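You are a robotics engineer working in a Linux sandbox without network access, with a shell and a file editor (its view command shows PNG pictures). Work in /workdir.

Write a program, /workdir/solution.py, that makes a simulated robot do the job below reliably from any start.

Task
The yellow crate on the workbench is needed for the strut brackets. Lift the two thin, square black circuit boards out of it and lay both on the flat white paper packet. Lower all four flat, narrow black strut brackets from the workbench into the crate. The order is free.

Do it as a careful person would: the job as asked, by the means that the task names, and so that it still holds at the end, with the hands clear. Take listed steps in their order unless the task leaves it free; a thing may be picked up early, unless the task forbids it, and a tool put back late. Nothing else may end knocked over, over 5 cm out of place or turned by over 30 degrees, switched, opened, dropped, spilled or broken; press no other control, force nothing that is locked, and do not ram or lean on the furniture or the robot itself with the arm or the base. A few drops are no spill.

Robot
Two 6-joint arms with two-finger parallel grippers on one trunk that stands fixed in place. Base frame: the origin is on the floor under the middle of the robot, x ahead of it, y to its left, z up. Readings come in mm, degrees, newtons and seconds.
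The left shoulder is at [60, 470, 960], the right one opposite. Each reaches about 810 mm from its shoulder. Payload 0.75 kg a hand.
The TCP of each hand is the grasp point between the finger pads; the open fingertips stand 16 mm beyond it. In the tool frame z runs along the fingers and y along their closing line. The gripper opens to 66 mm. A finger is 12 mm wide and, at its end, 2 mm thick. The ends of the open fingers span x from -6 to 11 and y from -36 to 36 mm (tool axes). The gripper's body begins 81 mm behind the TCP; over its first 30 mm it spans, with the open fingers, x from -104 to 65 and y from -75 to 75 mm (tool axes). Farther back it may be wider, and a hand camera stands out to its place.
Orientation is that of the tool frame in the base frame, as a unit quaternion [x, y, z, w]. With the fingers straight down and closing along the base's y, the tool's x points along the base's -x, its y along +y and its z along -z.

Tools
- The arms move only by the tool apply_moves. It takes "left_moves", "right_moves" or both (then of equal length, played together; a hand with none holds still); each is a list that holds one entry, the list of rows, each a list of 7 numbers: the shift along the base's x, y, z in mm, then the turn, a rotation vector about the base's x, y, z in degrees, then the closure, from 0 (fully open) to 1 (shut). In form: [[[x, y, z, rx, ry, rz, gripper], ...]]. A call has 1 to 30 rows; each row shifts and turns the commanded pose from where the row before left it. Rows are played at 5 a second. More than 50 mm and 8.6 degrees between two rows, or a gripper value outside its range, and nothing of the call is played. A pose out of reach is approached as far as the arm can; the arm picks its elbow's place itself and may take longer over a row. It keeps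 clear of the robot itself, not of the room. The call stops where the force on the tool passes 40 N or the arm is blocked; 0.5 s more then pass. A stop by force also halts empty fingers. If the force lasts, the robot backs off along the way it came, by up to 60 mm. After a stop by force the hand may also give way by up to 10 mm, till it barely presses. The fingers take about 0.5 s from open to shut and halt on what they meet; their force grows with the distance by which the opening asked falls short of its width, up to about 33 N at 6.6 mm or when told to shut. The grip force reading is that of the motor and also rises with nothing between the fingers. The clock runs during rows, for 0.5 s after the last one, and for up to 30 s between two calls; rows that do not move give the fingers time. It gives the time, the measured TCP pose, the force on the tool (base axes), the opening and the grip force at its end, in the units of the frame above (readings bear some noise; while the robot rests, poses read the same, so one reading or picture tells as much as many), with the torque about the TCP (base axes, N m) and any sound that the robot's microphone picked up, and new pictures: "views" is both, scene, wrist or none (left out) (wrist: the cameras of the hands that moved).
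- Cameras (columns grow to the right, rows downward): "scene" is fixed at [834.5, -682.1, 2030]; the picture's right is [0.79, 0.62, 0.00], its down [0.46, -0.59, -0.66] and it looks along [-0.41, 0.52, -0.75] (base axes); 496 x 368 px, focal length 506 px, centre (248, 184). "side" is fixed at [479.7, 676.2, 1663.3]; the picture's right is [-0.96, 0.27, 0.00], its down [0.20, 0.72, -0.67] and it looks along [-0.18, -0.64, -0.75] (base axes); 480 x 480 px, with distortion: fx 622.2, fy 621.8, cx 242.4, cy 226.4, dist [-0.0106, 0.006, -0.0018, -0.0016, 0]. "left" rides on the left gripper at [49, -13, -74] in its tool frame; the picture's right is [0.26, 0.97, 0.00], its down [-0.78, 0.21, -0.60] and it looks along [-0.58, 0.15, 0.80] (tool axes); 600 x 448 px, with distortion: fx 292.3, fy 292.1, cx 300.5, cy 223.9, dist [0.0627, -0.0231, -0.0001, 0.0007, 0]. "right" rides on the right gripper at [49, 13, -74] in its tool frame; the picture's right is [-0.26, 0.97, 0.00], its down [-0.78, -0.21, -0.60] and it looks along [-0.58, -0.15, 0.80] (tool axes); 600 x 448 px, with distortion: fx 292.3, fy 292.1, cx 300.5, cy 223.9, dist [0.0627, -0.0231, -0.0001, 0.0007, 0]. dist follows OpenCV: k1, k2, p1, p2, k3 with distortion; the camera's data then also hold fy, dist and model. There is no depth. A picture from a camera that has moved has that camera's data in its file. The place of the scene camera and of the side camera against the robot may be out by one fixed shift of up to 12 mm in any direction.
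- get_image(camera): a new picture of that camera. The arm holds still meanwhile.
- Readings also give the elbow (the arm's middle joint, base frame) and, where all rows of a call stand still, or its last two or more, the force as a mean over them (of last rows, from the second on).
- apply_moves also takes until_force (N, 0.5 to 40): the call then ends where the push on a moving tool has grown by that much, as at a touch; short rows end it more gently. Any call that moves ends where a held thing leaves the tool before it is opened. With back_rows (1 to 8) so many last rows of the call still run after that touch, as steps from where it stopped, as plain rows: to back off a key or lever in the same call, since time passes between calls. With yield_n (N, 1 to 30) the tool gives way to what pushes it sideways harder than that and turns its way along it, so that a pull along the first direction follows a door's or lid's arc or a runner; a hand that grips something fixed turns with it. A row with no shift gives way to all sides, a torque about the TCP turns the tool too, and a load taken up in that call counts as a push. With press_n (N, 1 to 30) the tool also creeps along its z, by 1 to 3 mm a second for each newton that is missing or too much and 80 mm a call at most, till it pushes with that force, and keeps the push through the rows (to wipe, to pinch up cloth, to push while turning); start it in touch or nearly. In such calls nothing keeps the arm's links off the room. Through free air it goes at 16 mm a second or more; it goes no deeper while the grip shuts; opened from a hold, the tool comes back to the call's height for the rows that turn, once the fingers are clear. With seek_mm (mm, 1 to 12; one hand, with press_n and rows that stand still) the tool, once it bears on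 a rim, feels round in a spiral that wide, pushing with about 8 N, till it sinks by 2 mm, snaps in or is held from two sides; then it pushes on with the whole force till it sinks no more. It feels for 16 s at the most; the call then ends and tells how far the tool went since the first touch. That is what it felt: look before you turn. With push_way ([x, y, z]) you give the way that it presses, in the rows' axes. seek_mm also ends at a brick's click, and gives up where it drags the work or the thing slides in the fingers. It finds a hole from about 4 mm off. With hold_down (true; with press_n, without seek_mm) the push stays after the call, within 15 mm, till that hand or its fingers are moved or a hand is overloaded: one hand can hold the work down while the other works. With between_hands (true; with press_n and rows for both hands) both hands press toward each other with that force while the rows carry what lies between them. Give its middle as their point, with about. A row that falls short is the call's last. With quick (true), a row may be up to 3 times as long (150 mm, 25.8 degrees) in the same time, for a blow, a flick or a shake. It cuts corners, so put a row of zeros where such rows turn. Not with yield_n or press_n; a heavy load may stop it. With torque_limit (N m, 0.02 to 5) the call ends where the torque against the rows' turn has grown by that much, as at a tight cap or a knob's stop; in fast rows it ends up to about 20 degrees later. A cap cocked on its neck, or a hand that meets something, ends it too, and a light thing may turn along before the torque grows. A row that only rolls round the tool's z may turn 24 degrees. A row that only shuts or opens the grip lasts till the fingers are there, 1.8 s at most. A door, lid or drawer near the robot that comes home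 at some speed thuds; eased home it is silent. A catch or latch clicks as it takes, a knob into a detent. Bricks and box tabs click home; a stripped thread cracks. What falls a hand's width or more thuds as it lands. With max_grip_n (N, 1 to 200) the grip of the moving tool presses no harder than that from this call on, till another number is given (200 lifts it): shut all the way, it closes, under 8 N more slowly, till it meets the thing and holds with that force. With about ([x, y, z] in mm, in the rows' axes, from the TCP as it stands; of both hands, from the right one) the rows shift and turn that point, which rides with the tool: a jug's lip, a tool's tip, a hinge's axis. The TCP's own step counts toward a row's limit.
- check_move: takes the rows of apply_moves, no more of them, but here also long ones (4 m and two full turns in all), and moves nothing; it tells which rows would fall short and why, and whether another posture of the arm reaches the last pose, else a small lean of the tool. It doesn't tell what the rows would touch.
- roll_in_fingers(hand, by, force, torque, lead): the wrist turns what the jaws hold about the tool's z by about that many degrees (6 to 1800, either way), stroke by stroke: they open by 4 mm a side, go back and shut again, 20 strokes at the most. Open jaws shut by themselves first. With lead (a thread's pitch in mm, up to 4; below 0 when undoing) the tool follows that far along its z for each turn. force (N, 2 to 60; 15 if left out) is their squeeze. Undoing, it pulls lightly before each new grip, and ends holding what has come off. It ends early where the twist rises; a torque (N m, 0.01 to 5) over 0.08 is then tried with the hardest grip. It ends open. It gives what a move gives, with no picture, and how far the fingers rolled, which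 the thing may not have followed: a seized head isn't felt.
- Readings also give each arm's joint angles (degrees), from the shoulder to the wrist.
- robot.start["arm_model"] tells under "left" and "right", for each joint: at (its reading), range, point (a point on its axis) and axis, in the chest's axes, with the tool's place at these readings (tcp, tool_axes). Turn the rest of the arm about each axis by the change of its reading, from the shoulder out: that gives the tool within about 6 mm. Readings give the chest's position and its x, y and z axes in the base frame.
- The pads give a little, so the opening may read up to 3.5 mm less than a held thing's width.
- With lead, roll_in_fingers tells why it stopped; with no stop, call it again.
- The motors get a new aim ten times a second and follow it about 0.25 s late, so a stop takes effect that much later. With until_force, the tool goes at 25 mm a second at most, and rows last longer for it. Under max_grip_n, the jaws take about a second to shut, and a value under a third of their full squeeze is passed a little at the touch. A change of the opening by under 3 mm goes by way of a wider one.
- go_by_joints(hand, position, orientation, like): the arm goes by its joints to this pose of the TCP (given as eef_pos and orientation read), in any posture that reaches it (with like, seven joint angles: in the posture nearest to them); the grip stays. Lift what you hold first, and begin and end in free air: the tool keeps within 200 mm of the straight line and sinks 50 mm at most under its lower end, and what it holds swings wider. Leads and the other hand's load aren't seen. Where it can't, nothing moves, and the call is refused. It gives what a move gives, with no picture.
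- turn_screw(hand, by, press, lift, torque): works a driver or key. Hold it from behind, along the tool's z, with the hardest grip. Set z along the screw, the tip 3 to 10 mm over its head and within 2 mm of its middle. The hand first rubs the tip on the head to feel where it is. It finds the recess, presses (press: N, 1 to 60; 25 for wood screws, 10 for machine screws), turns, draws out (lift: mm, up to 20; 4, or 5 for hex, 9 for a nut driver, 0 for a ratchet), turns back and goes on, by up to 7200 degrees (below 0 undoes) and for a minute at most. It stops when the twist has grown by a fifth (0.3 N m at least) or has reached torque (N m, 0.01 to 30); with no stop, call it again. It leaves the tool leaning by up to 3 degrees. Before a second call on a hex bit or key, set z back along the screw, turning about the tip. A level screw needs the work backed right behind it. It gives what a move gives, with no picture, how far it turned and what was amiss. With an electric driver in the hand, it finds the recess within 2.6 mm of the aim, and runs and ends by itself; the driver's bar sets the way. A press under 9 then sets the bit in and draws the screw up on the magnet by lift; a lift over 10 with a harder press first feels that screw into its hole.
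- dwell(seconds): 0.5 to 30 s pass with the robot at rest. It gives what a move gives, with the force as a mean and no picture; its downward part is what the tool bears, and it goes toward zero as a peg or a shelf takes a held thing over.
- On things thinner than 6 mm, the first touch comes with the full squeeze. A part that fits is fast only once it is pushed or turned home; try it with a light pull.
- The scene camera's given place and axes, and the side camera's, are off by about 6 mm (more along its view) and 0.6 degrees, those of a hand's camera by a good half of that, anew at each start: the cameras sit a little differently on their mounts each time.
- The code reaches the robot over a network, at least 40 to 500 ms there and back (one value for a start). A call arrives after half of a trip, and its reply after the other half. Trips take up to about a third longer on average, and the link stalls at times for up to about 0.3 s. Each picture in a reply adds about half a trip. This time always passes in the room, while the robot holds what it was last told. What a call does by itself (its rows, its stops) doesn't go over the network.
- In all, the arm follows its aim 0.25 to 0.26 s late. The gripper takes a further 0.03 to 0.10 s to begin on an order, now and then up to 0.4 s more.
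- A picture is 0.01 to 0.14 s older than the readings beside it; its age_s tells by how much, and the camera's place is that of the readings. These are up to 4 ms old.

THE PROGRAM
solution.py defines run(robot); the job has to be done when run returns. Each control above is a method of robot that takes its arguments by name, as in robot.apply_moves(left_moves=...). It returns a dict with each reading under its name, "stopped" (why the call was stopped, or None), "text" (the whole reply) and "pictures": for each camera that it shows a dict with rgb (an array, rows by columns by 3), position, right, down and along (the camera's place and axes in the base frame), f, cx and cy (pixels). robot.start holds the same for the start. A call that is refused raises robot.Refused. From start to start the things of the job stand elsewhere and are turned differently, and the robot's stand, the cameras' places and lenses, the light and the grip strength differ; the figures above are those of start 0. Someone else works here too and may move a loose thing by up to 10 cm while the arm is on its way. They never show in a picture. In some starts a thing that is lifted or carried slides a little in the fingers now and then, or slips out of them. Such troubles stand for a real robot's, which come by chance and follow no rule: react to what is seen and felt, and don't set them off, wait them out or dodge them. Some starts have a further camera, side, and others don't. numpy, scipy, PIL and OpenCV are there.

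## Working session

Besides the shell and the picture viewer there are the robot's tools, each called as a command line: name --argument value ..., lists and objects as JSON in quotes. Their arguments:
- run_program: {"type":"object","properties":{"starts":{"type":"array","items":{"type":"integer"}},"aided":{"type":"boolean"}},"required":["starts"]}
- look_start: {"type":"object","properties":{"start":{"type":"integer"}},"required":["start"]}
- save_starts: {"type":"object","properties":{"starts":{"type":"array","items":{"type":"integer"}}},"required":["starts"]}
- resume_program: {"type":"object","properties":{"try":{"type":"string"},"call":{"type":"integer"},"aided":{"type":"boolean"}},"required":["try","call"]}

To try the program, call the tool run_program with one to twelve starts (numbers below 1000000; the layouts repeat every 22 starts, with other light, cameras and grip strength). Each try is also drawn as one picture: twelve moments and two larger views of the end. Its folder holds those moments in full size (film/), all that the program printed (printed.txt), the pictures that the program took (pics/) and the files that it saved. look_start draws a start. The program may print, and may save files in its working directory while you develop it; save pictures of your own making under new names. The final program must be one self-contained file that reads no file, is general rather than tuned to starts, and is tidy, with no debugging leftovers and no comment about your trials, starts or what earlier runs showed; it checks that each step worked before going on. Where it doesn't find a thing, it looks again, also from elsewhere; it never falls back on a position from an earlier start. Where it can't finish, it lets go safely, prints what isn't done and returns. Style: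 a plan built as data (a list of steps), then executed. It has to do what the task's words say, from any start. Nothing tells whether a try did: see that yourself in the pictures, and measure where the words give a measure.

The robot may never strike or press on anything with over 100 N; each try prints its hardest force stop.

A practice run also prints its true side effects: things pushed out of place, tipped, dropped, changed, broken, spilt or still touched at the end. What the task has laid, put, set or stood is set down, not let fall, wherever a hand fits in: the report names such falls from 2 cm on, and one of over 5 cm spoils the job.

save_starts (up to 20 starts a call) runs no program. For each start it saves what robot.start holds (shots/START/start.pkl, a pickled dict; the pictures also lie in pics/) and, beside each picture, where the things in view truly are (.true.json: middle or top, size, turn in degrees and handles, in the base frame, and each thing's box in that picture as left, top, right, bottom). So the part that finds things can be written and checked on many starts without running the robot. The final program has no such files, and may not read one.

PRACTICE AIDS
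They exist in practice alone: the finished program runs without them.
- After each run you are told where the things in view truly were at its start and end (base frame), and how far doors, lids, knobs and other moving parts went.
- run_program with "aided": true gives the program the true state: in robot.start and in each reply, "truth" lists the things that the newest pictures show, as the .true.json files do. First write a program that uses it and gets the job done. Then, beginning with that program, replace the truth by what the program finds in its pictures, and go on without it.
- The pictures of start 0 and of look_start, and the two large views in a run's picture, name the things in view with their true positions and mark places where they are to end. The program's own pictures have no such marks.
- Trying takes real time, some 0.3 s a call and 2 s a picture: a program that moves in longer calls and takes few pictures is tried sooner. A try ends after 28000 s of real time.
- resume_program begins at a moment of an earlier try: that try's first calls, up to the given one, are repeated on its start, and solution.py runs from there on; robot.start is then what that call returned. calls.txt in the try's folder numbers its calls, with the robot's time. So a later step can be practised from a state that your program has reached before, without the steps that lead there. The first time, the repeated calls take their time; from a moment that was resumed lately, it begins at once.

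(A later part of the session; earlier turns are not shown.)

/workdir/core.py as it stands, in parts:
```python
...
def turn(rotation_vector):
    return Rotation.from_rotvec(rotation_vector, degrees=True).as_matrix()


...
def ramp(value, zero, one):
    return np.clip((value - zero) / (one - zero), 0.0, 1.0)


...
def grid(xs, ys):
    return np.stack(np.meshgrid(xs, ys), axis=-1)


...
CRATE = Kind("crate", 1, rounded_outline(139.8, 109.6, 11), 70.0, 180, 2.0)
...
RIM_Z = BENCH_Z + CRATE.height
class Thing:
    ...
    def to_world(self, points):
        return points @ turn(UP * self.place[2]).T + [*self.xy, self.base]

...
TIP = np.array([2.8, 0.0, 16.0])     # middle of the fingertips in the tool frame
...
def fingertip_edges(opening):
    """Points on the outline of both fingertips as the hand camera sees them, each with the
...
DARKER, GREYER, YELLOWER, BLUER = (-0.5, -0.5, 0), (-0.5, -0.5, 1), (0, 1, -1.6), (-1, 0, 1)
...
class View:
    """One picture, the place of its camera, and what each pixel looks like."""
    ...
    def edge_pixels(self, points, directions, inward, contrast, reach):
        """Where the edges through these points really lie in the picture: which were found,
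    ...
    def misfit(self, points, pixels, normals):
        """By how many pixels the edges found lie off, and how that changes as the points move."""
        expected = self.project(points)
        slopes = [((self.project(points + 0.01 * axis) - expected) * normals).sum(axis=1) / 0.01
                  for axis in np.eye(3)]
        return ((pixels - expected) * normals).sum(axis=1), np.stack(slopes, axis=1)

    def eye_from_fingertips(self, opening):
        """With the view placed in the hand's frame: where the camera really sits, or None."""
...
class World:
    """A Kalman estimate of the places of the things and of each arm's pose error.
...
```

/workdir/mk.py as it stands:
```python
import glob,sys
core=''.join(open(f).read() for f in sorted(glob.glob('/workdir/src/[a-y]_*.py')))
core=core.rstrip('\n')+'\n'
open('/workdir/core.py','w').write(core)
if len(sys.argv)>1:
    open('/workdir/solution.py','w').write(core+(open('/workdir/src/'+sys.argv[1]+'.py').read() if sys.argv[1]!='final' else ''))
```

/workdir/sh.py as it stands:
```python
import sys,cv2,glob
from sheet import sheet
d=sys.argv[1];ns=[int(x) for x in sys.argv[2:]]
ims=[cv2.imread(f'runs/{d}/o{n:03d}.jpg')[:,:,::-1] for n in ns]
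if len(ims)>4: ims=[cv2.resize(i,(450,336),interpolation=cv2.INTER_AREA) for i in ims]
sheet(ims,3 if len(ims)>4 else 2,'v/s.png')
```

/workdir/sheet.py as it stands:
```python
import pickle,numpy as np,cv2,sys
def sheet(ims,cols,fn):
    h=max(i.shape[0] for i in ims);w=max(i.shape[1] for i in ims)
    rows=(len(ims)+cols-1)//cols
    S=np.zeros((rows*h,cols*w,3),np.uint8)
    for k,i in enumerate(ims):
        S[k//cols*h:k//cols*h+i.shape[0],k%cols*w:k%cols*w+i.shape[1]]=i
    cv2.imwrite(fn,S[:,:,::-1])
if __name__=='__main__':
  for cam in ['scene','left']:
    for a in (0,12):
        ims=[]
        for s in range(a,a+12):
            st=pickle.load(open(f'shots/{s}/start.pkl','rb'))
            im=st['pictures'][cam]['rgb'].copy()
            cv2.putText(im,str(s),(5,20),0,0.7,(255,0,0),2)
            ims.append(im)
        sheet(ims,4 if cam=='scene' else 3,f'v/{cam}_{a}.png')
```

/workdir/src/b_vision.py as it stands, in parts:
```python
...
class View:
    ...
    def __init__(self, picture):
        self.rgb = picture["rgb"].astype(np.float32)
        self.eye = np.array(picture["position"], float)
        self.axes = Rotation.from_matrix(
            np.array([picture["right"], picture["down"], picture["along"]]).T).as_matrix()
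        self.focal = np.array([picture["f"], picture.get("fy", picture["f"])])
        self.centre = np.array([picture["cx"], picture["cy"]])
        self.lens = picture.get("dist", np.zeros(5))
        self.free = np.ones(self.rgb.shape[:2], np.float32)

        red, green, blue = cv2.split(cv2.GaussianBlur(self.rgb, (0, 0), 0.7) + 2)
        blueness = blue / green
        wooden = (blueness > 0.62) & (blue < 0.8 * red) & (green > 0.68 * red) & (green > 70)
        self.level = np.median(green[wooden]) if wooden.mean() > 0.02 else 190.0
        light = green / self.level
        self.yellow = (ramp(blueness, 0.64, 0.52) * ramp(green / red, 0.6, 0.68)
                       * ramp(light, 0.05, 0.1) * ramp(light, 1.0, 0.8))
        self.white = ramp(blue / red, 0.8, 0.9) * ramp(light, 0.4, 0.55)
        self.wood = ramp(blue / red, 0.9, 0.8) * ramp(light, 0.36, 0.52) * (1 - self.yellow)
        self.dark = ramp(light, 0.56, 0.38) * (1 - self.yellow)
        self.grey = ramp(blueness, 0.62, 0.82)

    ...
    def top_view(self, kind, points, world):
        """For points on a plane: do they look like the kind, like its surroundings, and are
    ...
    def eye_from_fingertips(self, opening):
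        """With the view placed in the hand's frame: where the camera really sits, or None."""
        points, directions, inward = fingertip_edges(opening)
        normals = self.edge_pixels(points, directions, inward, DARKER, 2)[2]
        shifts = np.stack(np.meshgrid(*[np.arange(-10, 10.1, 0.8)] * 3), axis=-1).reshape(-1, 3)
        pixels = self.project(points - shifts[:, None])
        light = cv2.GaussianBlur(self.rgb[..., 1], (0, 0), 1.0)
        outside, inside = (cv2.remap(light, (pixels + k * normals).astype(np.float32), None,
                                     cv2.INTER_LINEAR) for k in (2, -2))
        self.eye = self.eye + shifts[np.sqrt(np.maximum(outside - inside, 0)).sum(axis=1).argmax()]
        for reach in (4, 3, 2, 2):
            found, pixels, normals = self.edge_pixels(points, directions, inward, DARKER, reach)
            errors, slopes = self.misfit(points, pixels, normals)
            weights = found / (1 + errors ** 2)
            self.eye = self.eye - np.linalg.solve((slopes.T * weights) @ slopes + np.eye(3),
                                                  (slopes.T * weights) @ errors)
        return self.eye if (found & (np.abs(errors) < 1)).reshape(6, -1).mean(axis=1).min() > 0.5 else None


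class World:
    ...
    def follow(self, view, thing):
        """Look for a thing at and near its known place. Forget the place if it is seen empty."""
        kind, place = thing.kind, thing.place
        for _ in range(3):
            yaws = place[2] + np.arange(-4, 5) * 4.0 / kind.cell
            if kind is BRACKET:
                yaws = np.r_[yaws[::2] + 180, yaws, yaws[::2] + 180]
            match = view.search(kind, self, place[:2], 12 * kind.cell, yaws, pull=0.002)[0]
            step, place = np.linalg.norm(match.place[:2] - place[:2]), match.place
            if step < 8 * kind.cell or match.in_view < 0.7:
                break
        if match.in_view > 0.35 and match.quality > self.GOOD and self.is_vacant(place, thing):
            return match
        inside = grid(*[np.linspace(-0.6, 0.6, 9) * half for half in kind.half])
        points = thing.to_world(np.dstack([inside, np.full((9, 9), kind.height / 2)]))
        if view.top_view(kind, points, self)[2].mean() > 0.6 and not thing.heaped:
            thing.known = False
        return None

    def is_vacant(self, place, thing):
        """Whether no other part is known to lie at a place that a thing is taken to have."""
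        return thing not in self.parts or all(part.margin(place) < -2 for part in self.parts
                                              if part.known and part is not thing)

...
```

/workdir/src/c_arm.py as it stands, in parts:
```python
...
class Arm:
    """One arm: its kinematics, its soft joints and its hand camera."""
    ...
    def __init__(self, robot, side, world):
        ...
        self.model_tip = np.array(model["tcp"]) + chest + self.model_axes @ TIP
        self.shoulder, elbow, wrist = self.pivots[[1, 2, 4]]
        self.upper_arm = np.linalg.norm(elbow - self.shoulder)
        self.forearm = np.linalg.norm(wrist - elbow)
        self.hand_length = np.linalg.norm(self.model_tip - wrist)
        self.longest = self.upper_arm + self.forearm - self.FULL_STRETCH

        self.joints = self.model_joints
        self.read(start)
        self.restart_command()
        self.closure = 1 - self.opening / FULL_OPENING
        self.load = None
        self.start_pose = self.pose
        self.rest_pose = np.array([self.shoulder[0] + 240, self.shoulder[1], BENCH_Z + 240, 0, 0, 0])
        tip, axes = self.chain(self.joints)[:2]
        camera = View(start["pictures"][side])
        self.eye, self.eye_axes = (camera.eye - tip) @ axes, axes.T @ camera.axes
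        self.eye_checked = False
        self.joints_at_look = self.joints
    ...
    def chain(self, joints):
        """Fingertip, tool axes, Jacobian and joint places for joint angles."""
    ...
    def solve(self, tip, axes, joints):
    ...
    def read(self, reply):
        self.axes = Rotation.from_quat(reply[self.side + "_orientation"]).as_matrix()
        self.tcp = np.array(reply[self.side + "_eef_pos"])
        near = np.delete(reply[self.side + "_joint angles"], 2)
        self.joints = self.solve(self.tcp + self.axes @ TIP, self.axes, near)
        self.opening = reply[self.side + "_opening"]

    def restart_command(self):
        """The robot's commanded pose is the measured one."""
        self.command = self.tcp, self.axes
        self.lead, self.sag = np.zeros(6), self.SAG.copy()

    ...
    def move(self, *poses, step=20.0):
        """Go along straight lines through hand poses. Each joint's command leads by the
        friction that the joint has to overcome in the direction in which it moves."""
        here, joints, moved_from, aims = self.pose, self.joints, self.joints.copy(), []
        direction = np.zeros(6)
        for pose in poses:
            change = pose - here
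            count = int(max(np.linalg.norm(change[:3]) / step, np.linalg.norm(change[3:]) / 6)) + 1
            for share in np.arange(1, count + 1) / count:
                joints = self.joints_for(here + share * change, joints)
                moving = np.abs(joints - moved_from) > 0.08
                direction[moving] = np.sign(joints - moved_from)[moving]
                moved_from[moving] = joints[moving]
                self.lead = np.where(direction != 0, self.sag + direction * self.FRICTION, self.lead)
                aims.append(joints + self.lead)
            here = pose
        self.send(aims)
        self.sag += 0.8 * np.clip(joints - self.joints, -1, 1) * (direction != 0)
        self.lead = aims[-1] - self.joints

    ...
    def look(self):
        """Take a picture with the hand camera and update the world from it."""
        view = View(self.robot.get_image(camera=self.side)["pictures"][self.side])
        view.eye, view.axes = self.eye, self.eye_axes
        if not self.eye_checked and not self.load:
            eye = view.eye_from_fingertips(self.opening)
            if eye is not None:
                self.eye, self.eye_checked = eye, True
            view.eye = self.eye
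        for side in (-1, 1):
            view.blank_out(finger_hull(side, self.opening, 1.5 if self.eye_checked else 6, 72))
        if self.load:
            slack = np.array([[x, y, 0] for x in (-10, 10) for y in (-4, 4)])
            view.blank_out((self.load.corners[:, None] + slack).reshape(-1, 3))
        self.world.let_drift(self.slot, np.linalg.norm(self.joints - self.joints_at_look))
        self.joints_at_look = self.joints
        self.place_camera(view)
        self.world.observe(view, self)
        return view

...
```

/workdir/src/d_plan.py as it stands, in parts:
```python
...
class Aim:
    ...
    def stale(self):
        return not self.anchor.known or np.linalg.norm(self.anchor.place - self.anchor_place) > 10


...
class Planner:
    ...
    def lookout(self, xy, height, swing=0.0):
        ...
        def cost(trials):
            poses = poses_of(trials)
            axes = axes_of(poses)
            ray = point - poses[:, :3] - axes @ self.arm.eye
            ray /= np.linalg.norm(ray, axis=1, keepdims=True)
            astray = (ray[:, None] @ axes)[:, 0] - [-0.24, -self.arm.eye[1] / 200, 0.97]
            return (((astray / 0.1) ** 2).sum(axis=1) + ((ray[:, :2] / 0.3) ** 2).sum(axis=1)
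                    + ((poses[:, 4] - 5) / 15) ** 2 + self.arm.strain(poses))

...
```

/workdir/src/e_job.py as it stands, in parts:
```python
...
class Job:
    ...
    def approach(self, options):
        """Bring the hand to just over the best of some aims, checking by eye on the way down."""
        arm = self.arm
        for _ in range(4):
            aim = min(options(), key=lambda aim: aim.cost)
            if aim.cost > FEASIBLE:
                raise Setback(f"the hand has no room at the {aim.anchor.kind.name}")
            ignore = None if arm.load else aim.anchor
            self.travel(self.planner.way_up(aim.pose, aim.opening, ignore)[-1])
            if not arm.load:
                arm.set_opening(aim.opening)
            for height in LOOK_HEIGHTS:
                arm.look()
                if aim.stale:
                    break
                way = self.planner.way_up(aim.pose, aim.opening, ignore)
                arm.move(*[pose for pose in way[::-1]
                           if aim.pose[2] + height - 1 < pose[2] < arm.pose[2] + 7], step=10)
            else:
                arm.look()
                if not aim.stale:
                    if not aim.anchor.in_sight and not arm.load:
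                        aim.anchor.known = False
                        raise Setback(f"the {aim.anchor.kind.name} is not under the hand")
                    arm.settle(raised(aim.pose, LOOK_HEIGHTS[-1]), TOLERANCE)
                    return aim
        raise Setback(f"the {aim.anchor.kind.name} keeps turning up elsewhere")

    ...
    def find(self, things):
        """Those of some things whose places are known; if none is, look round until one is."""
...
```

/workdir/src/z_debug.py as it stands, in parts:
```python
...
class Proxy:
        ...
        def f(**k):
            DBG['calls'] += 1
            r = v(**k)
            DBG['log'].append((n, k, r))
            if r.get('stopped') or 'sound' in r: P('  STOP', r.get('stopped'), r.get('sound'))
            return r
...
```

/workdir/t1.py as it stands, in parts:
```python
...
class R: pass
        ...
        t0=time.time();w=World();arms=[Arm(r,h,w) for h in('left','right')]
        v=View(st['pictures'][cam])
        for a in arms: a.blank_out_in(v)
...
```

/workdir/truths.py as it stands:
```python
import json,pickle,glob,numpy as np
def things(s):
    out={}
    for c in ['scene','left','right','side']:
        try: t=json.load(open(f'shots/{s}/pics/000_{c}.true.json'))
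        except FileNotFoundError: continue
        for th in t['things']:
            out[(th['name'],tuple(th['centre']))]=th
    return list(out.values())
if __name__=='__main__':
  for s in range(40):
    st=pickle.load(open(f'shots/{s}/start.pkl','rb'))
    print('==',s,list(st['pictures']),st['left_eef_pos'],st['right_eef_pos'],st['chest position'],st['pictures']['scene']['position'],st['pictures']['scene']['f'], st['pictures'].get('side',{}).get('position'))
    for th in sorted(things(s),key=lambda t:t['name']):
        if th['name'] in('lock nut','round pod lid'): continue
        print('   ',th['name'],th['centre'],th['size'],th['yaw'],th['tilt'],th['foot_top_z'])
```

View /workdir/v/s.png

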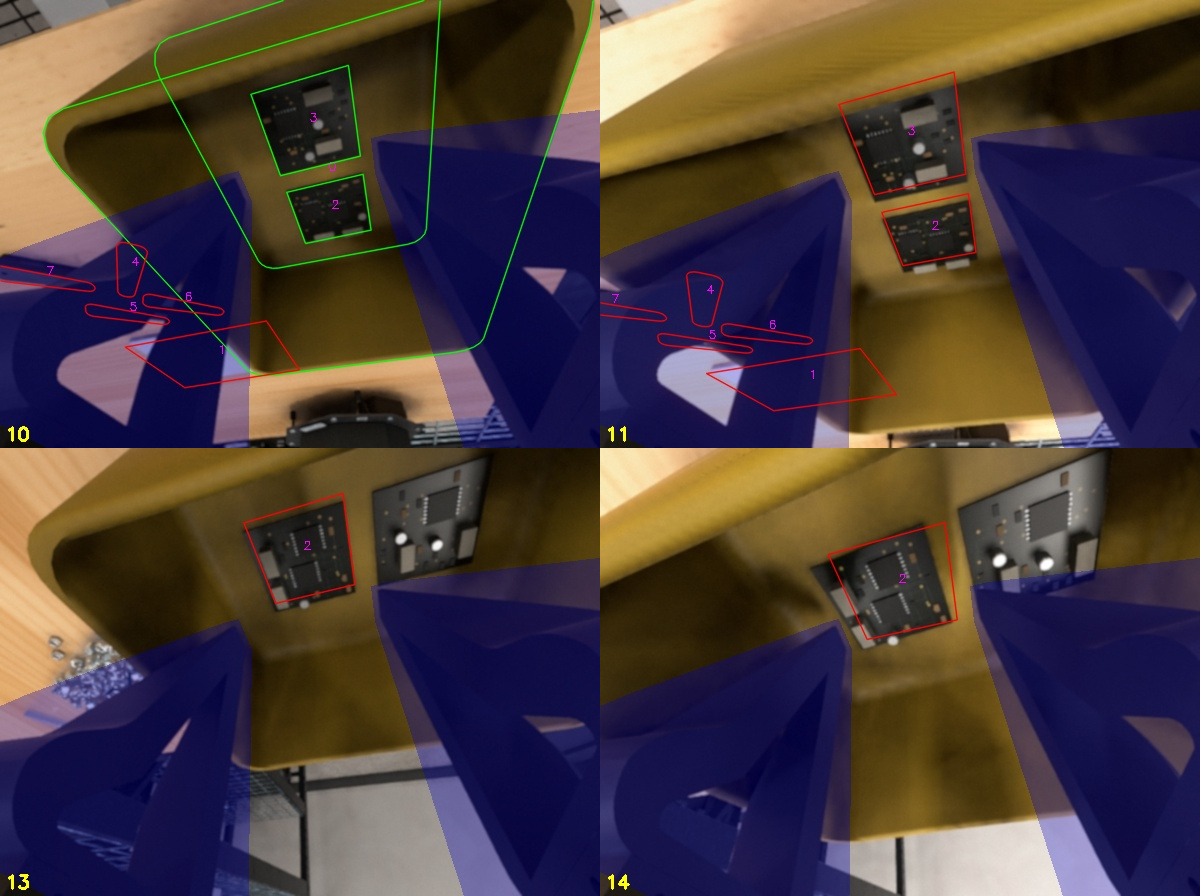

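```bash
cd /workdir && python3 sh.py 005_start2 1 2 3 9 && python3 - <<'E'
import pickle,numpy as np
from t1 import *
L=pickle.load(open('/workdir/runs/005_start2/log.pkl','rb'))
r=R();r.start=L[0][2];w=World();a=Arm(r,'right',w)
tcp,ax=a.tcp,a.axes;prev=a.joints
np.set_printoptions(precision=2,suppress=True,linewidth=200)
for i,(n,k,rep) in enumerate(L):
    if n!='apply_moves' or 'right_moves' not in k: continue
    qs=[];q=prev
    for row in k['right_moves'][0]:
        tcp=tcp+row[:3];ax=turn(row[3:6])@ax;q=a.solve(tcp+ax@TIP,ax,q);qs.append(q)
    a.read(rep)
    if np.abs(a.joints-prev).max()>0.3: print(i,'lead',q-a.joints,'moved',(a.joints-prev).round(1),'last',(qs[-1]-qs[max(0,len(qs)-3)])[1].round(2),'q1 %.0f'%a.joints[1])
    prev=a.joints
E
```

```text
3 lead [ 0.03  0.7  -1.35 -0.37  0.68 -0.08] moved [ -9.4  28.5 -24.4  -0.3  -5.7 -28.2] last 4.99 q1 24
5 lead [ 0.65  0.24 -0.65 -1.1  -0.17  0.29] moved [  0.    8.3  -2.1  -0.8  -1.1 -45.4] last 0.87 q1 32
7 lead [ 0.26 -1.61 -1.6  -0.92  0.26  0.45] moved [ -6.4  -0.8  -1.    0.  -14.7  25.3] last -0.02 q1 31
9 lead [ 0.15  0.67 -1.55 -0.41  0.92  0.43] moved [26.1 -1.6 -0.9 -5.1  6.6 27.2] last 1.44 q1 30
11 lead [-0.11 -1.1  -1.27 -0.13  0.66  0.16] moved [-17.3  -5.4   2.8   2.    4.8  -6.1] last 0.06 q1 24
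13 lead [ 0.2   0.09 -0.49 -0.7  -0.46 -0.07] moved [ -3.    9.7  -3.7   4.7   0.2 -46.8] last 1.36 q1 34
15 lead [ 0.14 -1.61 -1.52 -0.69  0.32  0.47] moved [ -6.7  -0.9  -1.4  -1.5 -10.7  24.8] last 0.1 q1 33
17 lead [ 0.44  0.61 -1.44 -0.7   0.84  0.39] moved [25.2 -4.   3.3 -4.8  5.1 28. ] last 1.1 q1 29
19 lead [ 0.15  1.03 -1.31 -0.12  0.55  0.46] moved [ 0.4  4.5  1.2 -0.8 -3.6 28.3] last 0.92 q1 34
22 lead [-0.28  1.21 -1.93  0.28  1.18 -0.09] moved [-0.1  4.1  1.6  0.2 -1.7  1.2] last 0.78 q1 38
24 lead [-0.19  1.62 -2.52  0.2   1.4   0.35] moved [-0.1  1.2  2.9 -0.4 -3.9 -0.1] last 0.1 q1 39
26 lead [-0.06 -1.31 -1.81 -0.11  1.05  0.03] moved [-0.1 -5.1 -4.   0.1  3.7 -0.9] last -1.52 q1 34
27 lead [ 0.2   0.26 -0.85 -0.83 -0.56  0.16] moved [ -8.3   0.4  -1.   12.7  -7.  -96.8] last 0.31 q1 34
30 lead [ 0.47  0.34 -0.91 -0.98 -0.19  0.48] moved [ 0.2  5.5 -0.7 -0.3  1.  -1.2] last 0.81 q1 40
32 lead [ 0.31  0.68 -0.17 -1.23 -0.65  0.98] moved [ 0.2  1.5  2.4  0.1 -2.5 -0.7] last 0.1 q1 41
34 lead [ 0.28 -2.37  0.   -0.86 -0.79  0.69] moved [-0.  -6.6  0.   0.1  0.   1.5] last -1.49 q1 35
35 lead [ 0.46 -1.58 -1.84 -0.83  0.96  0.66] moved [ 2.7 -4.9 -2.8 -7.5 10.8 41.7] last -0.37 q1 30
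38 lead [ 0.08  0.81 -1.5   0.04  0.73  0.17] moved [ 4.2  3.1  2.8 -4.2 -1.7 48.1] last 0.36 q1 33
41 lead [-0.2   1.45 -2.13  0.15  1.22 -0.05] moved [-0.2  4.6  0.4  0.6 -0.2  0.6] last 0.79 q1 37
43 lead [ 0.08  1.19 -1.84 -0.06  1.06 -0.11] moved [ 0.1  1.2  3.8 -0.3 -4.3  0.4] last 0.13 q1 39
45 lead [ 0.05  0.22 -2.48 -0.01  1.25 -0.07] moved [ 0.1 -3.4 -6.6 -0.1  6.5 -1. ] last 2.19 q1 35
46 lead [-0.18 -1.06 -2.06 -0.19  1.05 -0.25] moved [ -2.2  -1.7   2.2  -4.3 -10.8  -2.3] last -0.55 q1 34
49 lead [-0.15  1.1  -2.56 -0.09  1.4   0.2 ] moved [-0.1  6.  -1.3  0.3  1.2  0.5] last 0.81 q1 40
51 lead [-0.16  1.32 -2.2   0.02  1.54 -0.17] moved [ 0.   1.8  2.1 -0.4 -2.4  1.1] last 0.1 q1 41
53 lead [-0.01 -1.32 -1.87  0.11  1.   -0.45] moved [-0.1 -7.1 -0.4 -0.3  0.8 -1.3] last -1.42 q1 34
54 lead [ 0.04 -1.88 -1.31 -0.37  0.67  0.03] moved [ -2.4  -3.2  -5.3   9.3  13.  -46.8] last -0.24 q1 31
57 lead [ 0.08  0.84 -1.72 -0.21  0.73  0.22] moved [  2.5   2.    6.   -8.6 -11.2  46.1] last 0.72 q1 33
60 lead [-0.13  1.36 -3.11 -0.15  1.81  0.06] moved [-0.4  7.5 -5.   0.6  3.7  0.7] last 1.28 q1 41
62 lead [-0.08  0.88 -2.34  0.08  1.31 -0.  ] moved [-0.   1.8  2.4 -0.4 -3.5  0.6] last 0.89 q1 42
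64 lead [-0.02 -0.03 -2.16 -0.07  1.3   0.05] moved [ 0.  -6.7 -0.  -0.3 -0.1 -1.5] last 2.14 q1 36
65 lead [ 0.64 -0.41  0.34 -1.07 -1.02  0.17] moved [ -1.4  -0.9  -2.8  14.9  12.4 -90.5] last -0.02 q1 35
68 lead [ 0.45 -0.07  0.31 -0.84 -0.9   0.12] moved [ 0.2  0.5  9.1 -1.3 -8.7 -1.1] last 2.06 q1 35
70 lead [ 0.65 -0.11  0.96 -0.68 -1.54  0.37] moved [ 0.3  0.8  4.4  0.3 -5.   0.1] last 0.2 q1 36
72 lead [ 0.4  -2.39  0.11 -0.82 -0.64  0.47] moved [ 0.2 -2.9 -8.  -0.1  8.1  1. ] last -1.5 q1 33
```

View /workdir/v/s.png

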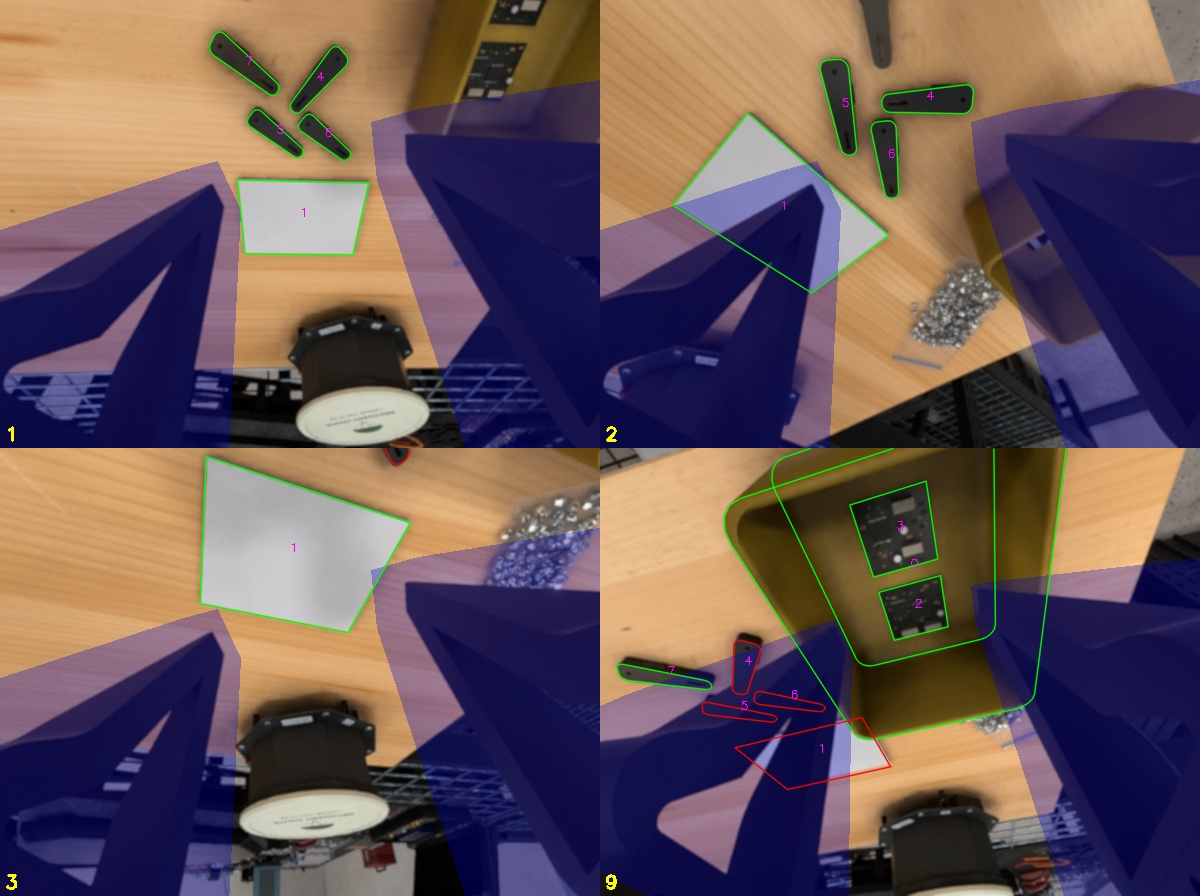

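```bash
cd /workdir && cat > t5.py <<'E'
from t1 import *
from scipy.linalg import block_diag
np.set_printoptions(precision=2,suppress=True,linewidth=200)
def moves(run):
    L=pickle.load(open(f'/workdir/runs/{run}/log.pkl','rb'))
    return L
L=moves('005_start2')
r=R();r.start=L[0][2];w=World();a=Arm(r,'right',w)
n=0
for nm,k,rep in L:
    if nm=='apply_moves': a.read(rep)
    if nm=='get_image' and k['camera']=='right' and n<8:
        n+=1;v=View(rep['pictures']['right']);v.eye,v.axes=a.eye,a.eye_axes
        x=v.eye_from_fingertips(a.opening)
        p,d,i=fingertip_edges(a.opening);f,px,nr=v.edge_pixels(p,d,i,DARKER,2);e,_=v.misfit(p,px,nr)
        print(n,x is not None,v.eye,f.reshape(6,-1).mean(1),np.median(e.reshape(6,-1),axis=1))
# friction filter
a=Arm(r,'right',w);sag=a.SAG.copy();F=np.array([.14,1.1,.3,.1,.12,.1])
P=np.diag(np.r_[.05,.4,.3,.1,.15,.05, .05,.3,.1,.05,.05,.05, 2,2,2,.4,.4,.4]**2)
Q=np.diag(np.r_[.01,.1,.04,.01,.02,.01,.005,.04,.01,.005,.005,.005,np.zeros(6)]**2)
N=np.array([.06,.2,.15,.08,.08,.08])**2
tcp,ax=a.tcp,a.axes;q=a.joints
for i,(n,k,rep) in enumerate(L):
    if n!='apply_moves' or 'right_moves' not in k: continue
    d=np.zeros(6);ref=q.copy()
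    for row in k['right_moves'][0]:
        tcp=tcp+row[:3];ax=turn(row[3:6])@ax;q=a.solve(tcp+ax@TIP,ax,q)
        m=np.abs(q-ref)>.08;d[m]=np.sign(q-ref)[m];ref[m]=q[m]
    a.read(rep)
    if not d.any(): continue
    _,axes,J,_=a.chain(q);E=np.linalg.solve(J,block_diag(np.eye(3),axes));u=d!=0
    H=np.c_[np.eye(6),np.diag(d),-E][u];y=(q-a.joints-sag-d*F)
    K=P@H.T@np.linalg.inv(H@P@H.T+np.diag(N[u]));c=K@y[u];P=P-K@H@P+Q
    sag+=c[:6];F+=c[6:12];tcp=tcp+c[12:15];ax=ax@turn(c[15:]);q=a.solve(tcp+ax@TIP,ax,q)
    print(i,y*u,'mm',(J@(y*u))[:3].round(1))
print(sag,F)
E
python3 t5.py
```

```text
1 False [ 45.5    9.74 -91.13] [1.  0.2 0.9 0.8 1.  0.9] [-0.21 -1.37  0.15  0.36  0.07 -0.28]
2 False [ 45.53   9.78 -91.17] [1.  0.4 0.9 1.  0.9 0.9] [-0.23 -1.37  0.17  0.36  0.39 -0.17]
3 False [ 45.6    9.73 -91.03] [1.  0.3 1.  1.  0.9 0.8] [-0.13 -0.98  0.04  0.42  0.34 -0.39]
4 False [ 45.64   9.72 -91.25] [1.  0.1 0.9 0.8 0.6 0.4] [-0.04 -1.   -0.09  0.17  0.19 -1.48]
5 True [ 45.65   9.72 -91.02] [1.  0.5 1.  1.  0.6 0.9] [-0.11 -0.78 -0.08  0.46  0.46 -0.41]
6 False [ 45.61   9.72 -90.94] [1.  0.5 1.  0.5 0.7 1. ] [-0.08 -0.85 -0.06  0.67  0.78 -0.06]
7 False [ 45.7    9.72 -90.96] [1.  1.  0.9 0.9 0.4 0.7] [-0.03 -0.58 -0.1   0.46  0.87 -0.51]
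8 False [ 45.56   9.75 -90.95] [1.  0.3 1.  0.9 0.8 0.4] [-0.2  -1.    0.09  0.31  0.24 -0.41]
3 [ 0.17 -0.   -0.65 -0.27  0.36  0.02] mm [-0.1  0.5  3.4]
5 [ 0.38 -0.28  0.34 -0.78 -0.3   0.39] mm [-0.3  0.2  0.8]
7 [ 0.11 -0.31 -0.42 -0.11 -0.21  0.03] mm [0.7 1.3 5.8]
9 [-0.19 -0.17  0.29 -0.06 -0.08  0.18] mm [ 1.3 -1.6 -0.1]
11 [-0.17  0.43 -0.02  0.09 -0.04  0.07] mm [ 1.6 -0.1 -3.5]
13 [-0.04 -0.17  0.24  0.11 -0.45 -0.29] mm [0.6 0.6 0.3]
15 [ 0.03 -0.25 -0.25  0.17 -0.02 -0.01] mm [-0.3  0.9  3.9]
17 [ 0.19 -0.07  0.24 -0.37  0.02  0.07] mm [-0.7 -0.4 -0.6]
19 [ 0.02  0.25 -0.13 -0.18 -0.31  0.29] mm [ 1.4  1.2 -1.5]
22 [-0.13  0.3  -0.06 -0.06  0.48 -0.34] mm [ 0.3 -2.2 -2.5]
24 [-0.    0.52 -1.05  0.19  0.45  0.2 ] mm [0.6 2.2 0.5]
26 [-0.   -0.4  -0.19 -0.16  0.08  0.15] mm [ 0.4 -0.4  4.9]
27 [ 0.03  0.13 -0.54 -0.02  0.03 -0.22] mm [0.9 1.3 2. ]
30 [-0.06  0.02 -0.18  0.11  0.27  0.18] mm [-0.1 -0.4  0.7]
32 [-0.2   0.23  0.46 -0.18 -0.25  0.59] mm [ 1.4 -2.5 -4.9]
34 [ 0.11 -0.41  0.04 -0.02 -0.13 -0.04] mm [-0.8  0.6  4. ]
35 [ 0.05  0.18 -0.56  0.05  0.5   0.13] mm [-0.7  0.2  1.2]
38 [-0.05 -0.46  0.29  0.14 -0.33 -0.12] mm [-0.1  0.   2.8]
41 [-0.02  0.32 -0.24 -0.09  0.18 -0.3 ] mm [ 0.5 -0.2 -1.7]
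43 [-0.03 -0.11  0.17 -0.   -0.06 -0.3 ] mm [ 0.1 -0.5  0.1]
45 [ 0.   -0.93 -0.1  -0.   -0.06 -0.06] mm [-0.1 -0.1  9.3]
46 [-0.02  0.46 -0.32 -0.08  0.   -0.26] mm [ 1.2  0.8 -2.5]
49 [ 0.03  0.14  0.2  -0.28 -0.08  0.06] mm [ 0.4 -0.8 -2.3]
51 [-0.    0.26  0.    0.14  0.33 -0.31] mm [-1.2 -0.9 -2.9]
53 [-0.   -0.18 -0.05  0.22 -0.12 -0.39] mm [-0.4  0.8  2.1]
54 [-0.08 -0.21  0.17  0.26  0.09 -0.07] mm [-0.9 -0.7  0.8]
57 [-0.04 -0.07  0.1  -0.15 -0.37  0.11] mm [1.3 0.2 0.5]
60 [ 0.06  0.27 -0.37 -0.33  0.31 -0.02] mm [ 0.6 -0.3 -0.5]
62 [-0.   -0.34  0.57 -0.04 -0.32 -0.08] mm [-0.3 -0.7  0.4]
64 [ 0.   -0.92  0.23  0.05 -0.07  0.22] mm [-0.8 -0.8  7.9]
65 [ 0.17  0.19  0.62 -0.21 -0.42  0.04] mm [-0.8  0.4 -5.2]
68 [-0.07  0.29  0.23  0.27  0.03 -0.2 ] mm [-0.8 -0.6 -3.9]
70 [ 0.16  0.03  0.98  0.21 -0.71 -0.26] mm [-2.8 -0.  -5.4]
72 [ 0.    0.11 -0.6   0.21  0.59  0.05] mm [-0.8  0.3  2.1]
[ 0.08 -1.46 -0.3   0.1  -0.15 -0.11] [0.17 1.05 0.26 0.07 0.15 0.11]
```

```bash
cd /workdir && python3 - <<'E'
s=open('src/b_vision.py').read()
old=s[s.index("        self.level = np.median"):s.index("        self.grey = ")]
new='''        self.level, warmth = ((np.median(green[wooden]), np.median((red - blue)[wooden]))
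                              if wooden.mean() > 0.02 else (200.0, 80.0))
        light = green / self.level
        self.yellow = (ramp(blueness, 0.64, 0.52) * ramp(green / red, 0.6, 0.68)
                       * ramp(light, 0.05, 0.1) * ramp(light, 1.0, 0.8))
        self.white = ramp(blue / red, 0.8, 0.9) * ramp(light, 0.45, 0.65)
        glossy = ramp((red - blue) / warmth, 0.6, 0.35) * ramp(light, 0.75, 0.55)
        self.dark = np.maximum(ramp(light, 0.56, 0.38), glossy) * (1 - self.yellow)
        self.wood = ramp(blue / red, 0.9, 0.8) * np.clip(1 - self.dark - self.yellow, 0, 1)
'''
s=s.replace(old,new)
s=s.replace("""        return self.eye if (found & (np.abs(errors) < 1)).reshape(6, -1).mean(axis=1).min() > 0.5 else None
""","""        agreement = (found & (np.abs(errors) < 1)).reshape(2, 3, -1).mean(axis=2)
        return self.eye if agreement[:, 0].min() > 0.7 and agreement.mean() > 0.62 else None
""")
s=s.replace("""        kind, place = thing.kind, thing.place
        for _""","""        kind, place = thing.kind, thing.place
        if kind is CRATE and view.eye[2] < RIM_Z + 80:
            return None
        for _""")
old=s[s.index("        inside = grid(*[np.linspace(-0.6"):s.index("    def is_vacant")]
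new='''        inside = grid(*[np.linspace(-0.8, 0.8, 9) * half for half in kind.half])
        points = thing.to_world(np.dstack([inside, np.full((9, 9), kind.height / 2)]))
        like, _, seen = view.top_view(kind, points, self)
        if not thing.heaped and (((1 - like) * seen).mean() > 0.35 or match.in_view > 0.7):
            thing.known = False
        return None

'''
s=s.replace(old,new)
open('src/b_vision.py','w').write(s)

s=open('src/c_arm.py').read()
s=s.replace("self.lead, self.sag = np.zeros(6), self.SAG.copy()","self.lead, self.sag = np.zeros(6), self.SAG.copy()")
s=s.replace("""        self.read(start)
        self.restart_command()
""","""        self.friction = self.FRICTION.copy()
        self.read(start)
        self.restart_command()
""")
s=s.replace("direction * self.FRICTION, self.lead)","direction * self.friction, self.lead)")
s=s.replace("""        self.sag += 0.8 * np.clip(joints - self.joints, -1, 1) * (direction != 0)
""","""        missed = np.clip(joints - self.joints, -1, 1)
        self.sag += 0.65 * missed * np.abs(direction)
        self.friction = np.clip(self.friction + 0.2 * missed * direction, 0, 2 * self.FRICTION)
""")
open('src/c_arm.py','w').write(s)

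s=open('src/d_plan.py').read()
s=s.replace("- [-0.24, -self.arm.eye[1] / 200, 0.97]","- [-0.31, -self.arm.eye[1] / 200, 0.95]").replace("(astray / 0.1)","(astray / 0.07)")
open('src/d_plan.py','w').write(s)
s=open('src/e_job.py').read()
s=s.replace("""        for _ in range(4):
            aim = min(""","""        for _ in range(4):
            self.find([self.world.crate])
            aim = min(""")
open('src/e_job.py','w').write(s)
s=open('src/d_plan.py').read()
s=s.replace("""        return not self.anchor.known or np.linalg.norm(self.anchor.place - self.anchor_place) > 10
""","""        return (not self.anchor.known or not self.anchor.world.crate.known
                or np.linalg.norm(self.anchor.place - self.anchor_place) > 10)
""")
open('src/d_plan.py','w').write(s)
E
python3 mk.py z_debug
```

```text
(no output)
```

run_program --starts '[2]' --aided true

```text
start 2: the program ran to its end; ended at 199 s after 148 calls; force stops 0; side effects: none; picture: runs/006_start2/film.png
truly, at the start (base frame, mm): square sensor board middle [364.0, -20.0, 907.0], turned -90.0 degrees; white packet middle [566.0, -156.0, 902.0], turned -179.0 degrees; square sensor board middle [415.0, -20.0, 908.0], turned -90.0 degrees; strut bracket middle [427.0, -153.0, 904.0], turned 141.0 degrees; yellow crate middle [389.0, -20.0, 936.0], turned -90.0 degrees; strut bracket middle [472.0, -140.0, 904.0], turned -126.0 degrees; strut bracket middle [470.0, -183.0, 904.0], turned -127.0 degrees; strut bracket middle [419.0, -206.0, 904.0], turned -124.0 degrees
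truly, at the end (base frame, mm): square sensor board middle [558.0, -188.0, 907.0], turned -83.0 degrees; white packet middle [566.0, -156.0, 902.0], turned -179.0 degrees; square sensor board middle [561.0, -130.0, 907.0], turned -76.0 degrees; strut bracket middle [354.0, -29.0, 908.0], turned 169.0 degrees; yellow crate middle [389.0, -17.0, 935.0], turned -88.0 degrees; strut bracket middle [472.0, -140.0, 904.0], turned -126.0 degrees; strut bracket middle [366.0, -4.0, 908.0], turned -172.0 degrees; strut bracket middle [416.0, -25.0, 908.0], turned -177.0 degrees; nut bag middle [549.0, 34.0, 909.0], turned -63.0 degrees; lock nut middle [557.0, -8.0, 902.0], turned -90.0 degrees; lock nut middle [565.0, 0.0, 902.0], turned -70.0 degrees; round pod lid middle [803.0, -68.0, 1014.0], turned -62.0 degrees; parachute pod middle [803.0, -68.0, 955.0], turned -62.0 degrees
], [565.0, -188.0, 7.0], [568.0, -132.0, 14.0], [433.0, -155.0, 140.0], [372.0, -3.0, -173.0], [422.0, -23.0, -177.0], [301.0, -1.0, -266.0]]
[125 170s]   move 1 [ 433.2 -154.7  995.   -38.9    7.7   -0.1] off [0.5 0.2 8.  0.6 0.4 0.7]
[126 172s]   opening 28.0 28.1 0.1
[127 172s] look 33 [ 435 -155 1002  -38    8    1] kkkkskkk br0.91/0.98
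[128 175s]   move 5 [ 432.2 -154.2  942.7  -38.6    7.7   -0.1] off [-1.3 -0.7  1.3 -0.2  0.1 -0.1]
[129 175s] look 34 [ 431 -154  944  -39    8    0] kkkkskkk br0.91/1.00
[130 177s]   move 3 [ 432.2 -153.8  914.7  -38.7    7.7   -0.1] off [ 0.3 -1.   1.3 -0.   0.1 -0.2]
[131 177s] look 35 [ 432 -155  916  -39    8    0] kkkkskkk br0.89/0.99
[131 177s]  aim bracket 4 [ 432.2 -153.8  900.7  -38.6    7.7   -0.1] cost 0.6
[136 183s]   touch 0.5 off [ 0.6  0.8  0.5 -0.2  0.1  0.2] F [6.5, 7.0, 15.6]
[137 184s]   opening 0.0 12.8 29.2
[138 186s]   move 7 [ 432.9 -154.1  995.   -38.8    7.9    0.3] off [0.7 1.2 0.1 0.1 0.1 0. ]
[139 189s]   move 1 [362.4 -34.5 994.2   1.2   3.3   3.2] off [ 0.1 -0.7 -2.  -0.5 -0.5  0.5]
[140 189s] look 36 [362 -35 992   1   3   4] kkkk-skk br0.92/0.81
[141 192s]   move 4 [362.4 -34.5 952.2   1.2   0.7  -0.4] off [-1.3  0.4 -2.8  0.5  0.  -0. ]
[142 192s] look 37 [361 -34 949   2   1   0] kkkk-skk br0.94/0.52
[143 194s]   move 3 [359.9 -32.8 924.2   1.2  -1.   -2.9] off [-0.3  0.   0.2 -0.2 -0.1  0. ]
[144 194s] look 38 [360 -33 924   1  -1  -3] kkkk-kkk 
[144 194s]  aim crate 0 [359.9 -32.8 910.2   1.2  -1.   -2.9] cost 2.1
[145 195s]   touch 12.7 off [ 0.6  1.  12.7 -0.2  0.   0. ] F [-0.8, -2.4, 4.3]
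[146 197s]   opening 19.8 19.7 0.0
[147 199s]   move 6 [360.  -31.  995.    1.    4.1   4.8] off [ 0.1  0.9  1.6  0.1  0.  -0. ]
[148 199s] look 39 [360 -30 998   1   4   5] skkksssk cr0.77/0.41 br0.89/0.78 br0.89/0.88 br0.79/0.78
[148 199s] PLACED [[395.0, -18.0, 2.0], [572.0, -157.0, -89.0], [564.0, -189.0, 7.0], [568.0, -132.0, 14.0], [361.0, -29.0, 169.0], [372.0, -3.0, -173.0], [422.0, -23.0, -177.0], [301.0, -1.0, -266.0]]
lower bracket 4 into the crate: the hand has no room at the bracket
lower bracket 4 into the crate: the hand has no room at the bracket
lower bracket 4 into the crate: the hand has no room at the bracket
lower bracket 4 into the crate: the hand has no room at the bracket
lower bracket 4 into the crate: the hand has no room at the bracket
lower bracket 4 into the crate: the hand has no room at the bracket
Not done: lower bracket 4 into the crate
[148 199s] real time 357
```

```bash
cd /workdir && grep -v ' move ' runs/006_start2/printed.txt | cut -c1-150 | head -112 | tail -104
```

```text
[1 0s]   discovered crate 0 [376. -12.   0.]
[1 0s]   discovered packet 1 [ 560. -150.  -90.]
[1 0s]   discovered board 2 [354. -10.   0.]
[1 0s]   discovered bracket 4 [ 419.  -148.   142.5]
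[1 0s]   discovered bracket 5 [ 462.  -179.  -127.5]
[1 0s]   discovered bracket 6 [ 411.  -202.  -127.5]
[1 0s]   discovered bracket 7 [ 464.  -134.  -127.5]
[4 6s]   discovered packet 1 [ 562.3 -163.5  -85. ]
[4 6s]   discovered bracket 5 [ 470.3 -190.5 -127.5]
[4 6s]   discovered bracket 4 [ 426.3 -161.5  142.5]
[4 6s]   discovered bracket 6 [ 419.3 -214.5 -120. ]
[4 6s]   discovered bracket 7 [ 470.3 -147.5 -127.5]
[4 6s] look 1 [ 414 -174 1067   19   -1    1] -s--ssss 
[6 10s] look 2 [ 435 -174 1007   64   -5    2] -s--ssss pa0.93/0.51 br0.90/1.00 br0.90/1.00 br0.91/0.83 br0.85/1.00
[8 13s] look 3 [ 512 -176 1029   32   12    0] -s--kkks pa0.91/0.99 br0.85/0.51
[10 16s]   discovered crate 0 [395.6 -19.9   5. ]
[10 16s]   discovered board 3 [421.5 -22.    0. ]
[10 16s]   discovered board 2 [369.5 -22.    0. ]
[10 16s]   discovered bracket 7 [ 300.5   -2.  -262.5]
[10 16s] look 4 [ 331  -31 1043   30    7    0] skssssss br0.88/1.00 br0.78/1.00 br0.83/0.79
[12 22s]   opening 49.0 48.9 0.1
[13 22s] look 5 [370 -23 990   0   8   5] sksskksk cr0.83/0.58 bo0.91/1.00 bo0.88/1.00 br0.82/0.43
[15 24s] look 6 [367 -23 944   1   6   1] kksskkkk bo0.88/0.99 bo0.82/1.00
[17 27s] look 7 [371 -21 921   0   5   0] kksskkkk bo0.90/0.95 bo0.80/1.00
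[17 27s]  aim board 2 [371.1 -21.1 905.1   0.5   4.6  -0.1] cost 3.0
[22 32s]   touch 1.1 off [0.5 0.7 1.1 0.  0.3 0.3] F [7.0, 13.1, 18.0]
[23 34s]   opening 0.0 38.9 29.1
[26 39s] look 8 [ 568 -194  996    6   18    5] ks-kkkkk pa0.89/0.35
[28 42s] look 9 [ 565 -192  950    6   12    3] kk-kkkkk 
[30 44s] look 10 [ 565 -188  922    6   11    2] kk-kkkkk 
[30 44s]  aim packet 1 [ 566.4 -189.3  907.9    6.3    9.5    1.2] cost 0.3
[33 47s]   touch 3.2 off [-1.2  0.9  3.2  0.2 -0.2  0.1] F [-4.2, -1.7, 3.5]
[34 49s]   opening 45.9 46.0 0.0
[36 51s] look 11 [ 566 -188  995    7   16    4] ksskkkkk pa0.74/0.62 bo0.84/0.91
[36 51s] PLACED [[394.0, -21.0, 0.0], [570.0, -158.0, -89.0], [563.0, -190.0, 7.0], [421.0, -21.0, 0.0], [431.0, -155.0, 141.0], [475.0, -186.0, -127.
[38 57s]   opening 49.0 48.9 0.0
[39 57s] look 12 [415 -28 991   0  17   5] skkssskk cr0.86/0.43 bo0.88/0.97 br0.91/1.00 br0.74/0.75
[41 60s] look 13 [415 -19 947   2  15   1] kkksskkk bo0.88/1.00 br0.88/0.43
[43 62s] look 14 [418 -15 921   3  14   0] kkkskkkk bo0.85/1.00
[44 63s]  aim board 3 [419.5 -16.1 905.9   2.5  13.6  -0.1] cost 3.1
[49 68s]   touch 1.7 off [ 1.5  0.2  1.7 -0.1  0.4  0.4] F [10.4, 16.8, 17.6]
[50 70s]   opening 0.0 38.9 28.7
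[53 75s] look 15 [ 565 -132  988   14   24    4] kss-kkkk pa0.68/0.38 bo0.90/0.77
[55 78s] look 16 [ 566 -132  950   14   21    2] kss-kkkk pa0.64/0.38 bo0.92/0.91
[57 80s] look 17 [ 568 -133  924   14   18    2] kks-kkkk bo0.92/0.94
[59 82s]  aim packet 1 [ 567.1 -131.3  908.9   13.6   16.5    1.2] cost 0.7
[63 86s]   touch 1.7 off [ 0.4  0.2  1.7  0.2 -0.   0.1] F [-10.8, -8.5, 3.7]
[64 88s]   opening 45.9 46.4 0.1
[66 90s] look 18 [ 564 -130  995   14   24    4] kksskkkk bo0.87/0.77 bo0.86/0.79
[66 90s] PLACED [[394.0, -17.0, 2.0], [572.0, -158.0, -90.0], [564.0, -190.0, 7.0], [567.0, -132.0, 14.0], [434.0, -157.0, 141.0], [477.0, -188.0, -12
[68 95s]   opening 28.0 28.3 0.1
[69 95s] look 19 [ 425 -207 1005   56    8    1] kkkksssk br0.83/0.79 br0.89/0.90 br0.92/0.99
[71 98s] look 20 [ 424 -206  941   57    7    1] kkkksksk br0.69/0.35 br0.93/1.00
[73 100s] look 21 [ 425 -206  914   56    7    0] kkkkkksk br0.90/1.00
[73 100s]  aim bracket 6 [ 423.8 -207.   900.7   55.7    7.7    0.1] cost 0.0
[79 106s]   touch 0.5 off [ 0.1 -0.1  0.5  0.1  0.5 -0.2] F [3.0, 2.2, 18.0]
[80 108s]   opening 0.0 13.0 29.4
[83 114s] look 22 [419 -28 993   2  16   5] kkkkss-k br0.91/1.00 br0.78/0.97
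[85 116s] look 23 [417 -28 945   3  12   2] kkkkss-k br0.88/0.81 br0.76/0.38
[87 118s] look 24 [420 -25 919   3  10   0] kkkkkk-k 
[87 118s]  aim crate 0 [419.8 -25.3 906.8   2.7  10.1   0. ] cost 0.7
[94 126s]   touch -1.5 off [ 2.3  2.5 -1.5  0.1  0.4  0.5] F [9.1, 14.4, 17.2]
[95 127s]   opening 20.0 19.9 0.1
[97 130s] look 25 [423 -21 992   3  16   7] skkksssk cr0.87/0.35 br0.90/1.00 br0.77/0.85 br0.86/0.95
[97 130s] PLACED [[394.0, -17.0, 2.0], [573.0, -157.0, -90.0], [564.0, -190.0, 7.0], [567.0, -131.0, 14.0], [433.0, -154.0, 141.0], [477.0, -185.0, -1
[99 135s]   opening 28.0 27.9 0.0
[100 135s] look 26 [ 478 -186  996   53    7    2] kssssskk pa0.75/0.57 bo0.94/0.43 bo0.89/0.52 br0.90/1.00 br0.92/1.00
[102 138s] look 27 [ 475 -188  945   53    8    1] kskssskk pa0.78/0.40 bo0.93/0.47 br0.88/1.00 br0.93/1.00
[104 140s] look 28 [ 476 -184  916   53    8    1] kkkssskk bo0.94/0.43 br0.93/0.78 br0.91/0.99
[104 140s]  aim bracket 5 [ 475.4 -184.3  900.9   52.9    7.9    0.9] cost 0.1
[108 145s]   touch 0.5 off [-0.2  0.6  0.5  0.2  0.1 -0.1] F [5.2, 1.8, 12.5]
[109 146s]   opening 0.0 13.0 29.3
[112 152s] look 29 [370  -3 995   6  12   6] kkkks-kk br0.89/0.99
[114 155s] look 30 [370  -4 948   6   9   2] kkkkk-kk 
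[116 157s] look 31 [369  -6 917   6   9   2] kkkkk-kk 
[116 157s]  aim crate 0 [370.6  -4.7 906.7   6.4   8.6   2.6] cost 0.8
[121 162s]   touch -0.7 off [ 0.5  1.1 -0.7 -0.1  0.2  0.1] F [5.8, 12.0, 17.2]
[122 164s]   opening 20.0 19.9 0.1
[124 166s] look 32 [373  -2 990   6  12   6] skkksssk cr0.87/0.40 br0.92/0.89 br0.91/1.00 br0.87/0.56
[124 166s] PLACED [[395.0, -17.0, 2.0], [572.0, -157.0, -89.0], [565.0, -188.0, 7.0], [568.0, -132.0, 14.0], [433.0, -155.0, 140.0], [372.0, -3.0, -17
[126 172s]   opening 28.0 28.1 0.1
[127 172s] look 33 [ 435 -155 1002  -38    8    1] kkkkskkk br0.91/0.98
[129 175s] look 34 [ 431 -154  944  -39    8    0] kkkkskkk br0.91/1.00
[131 177s] look 35 [ 432 -155  916  -39    8    0] kkkkskkk br0.89/0.99
[131 177s]  aim bracket 4 [ 432.2 -153.8  900.7  -38.6    7.7   -0.1] cost 0.6
[136 183s]   touch 0.5 off [ 0.6  0.8  0.5 -0.2  0.1  0.2] F [6.5, 7.0, 15.6]
[137 184s]   opening 0.0 12.8 29.2
[140 189s] look 36 [362 -35 992   1   3   4] kkkk-skk br0.92/0.81
[142 192s] look 37 [361 -34 949   2   1   0] kkkk-skk br0.94/0.52
[144 194s] look 38 [360 -33 924   1  -1  -3] kkkk-kkk 
[144 194s]  aim crate 0 [359.9 -32.8 910.2   1.2  -1.   -2.9] cost 2.1
[145 195s]   touch 12.7 off [ 0.6  1.  12.7 -0.2  0.   0. ] F [-0.8, -2.4, 4.3]
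[146 197s]   opening 19.8 19.7 0.0
[148 199s] look 39 [360 -30 998   1   4   5] skkksssk cr0.77/0.41 br0.89/0.78 br0.89/0.88 br0.79/0.78
[148 199s] PLACED [[395.0, -18.0, 2.0], [572.0, -157.0, -89.0], [564.0, -189.0, 7.0], [568.0, -132.0, 14.0], [361.0, -29.0, 169.0], [372.0, -3.0, -173
lower bracket 4 into the crate: the hand has no room at the bracket
lower bracket 4 into the crate: the hand has no room at the bracket
lower bracket 4 into the crate: the hand has no room at the bracket
lower bracket 4 into the crate: the hand has no room at the bracket
lower bracket 4 into the crate: the hand has no room at the bracket
lower bracket 4 into the crate: the hand has no room at the bracket
Not done: lower bracket 4 into the crate
[148 199s] real time 357
```

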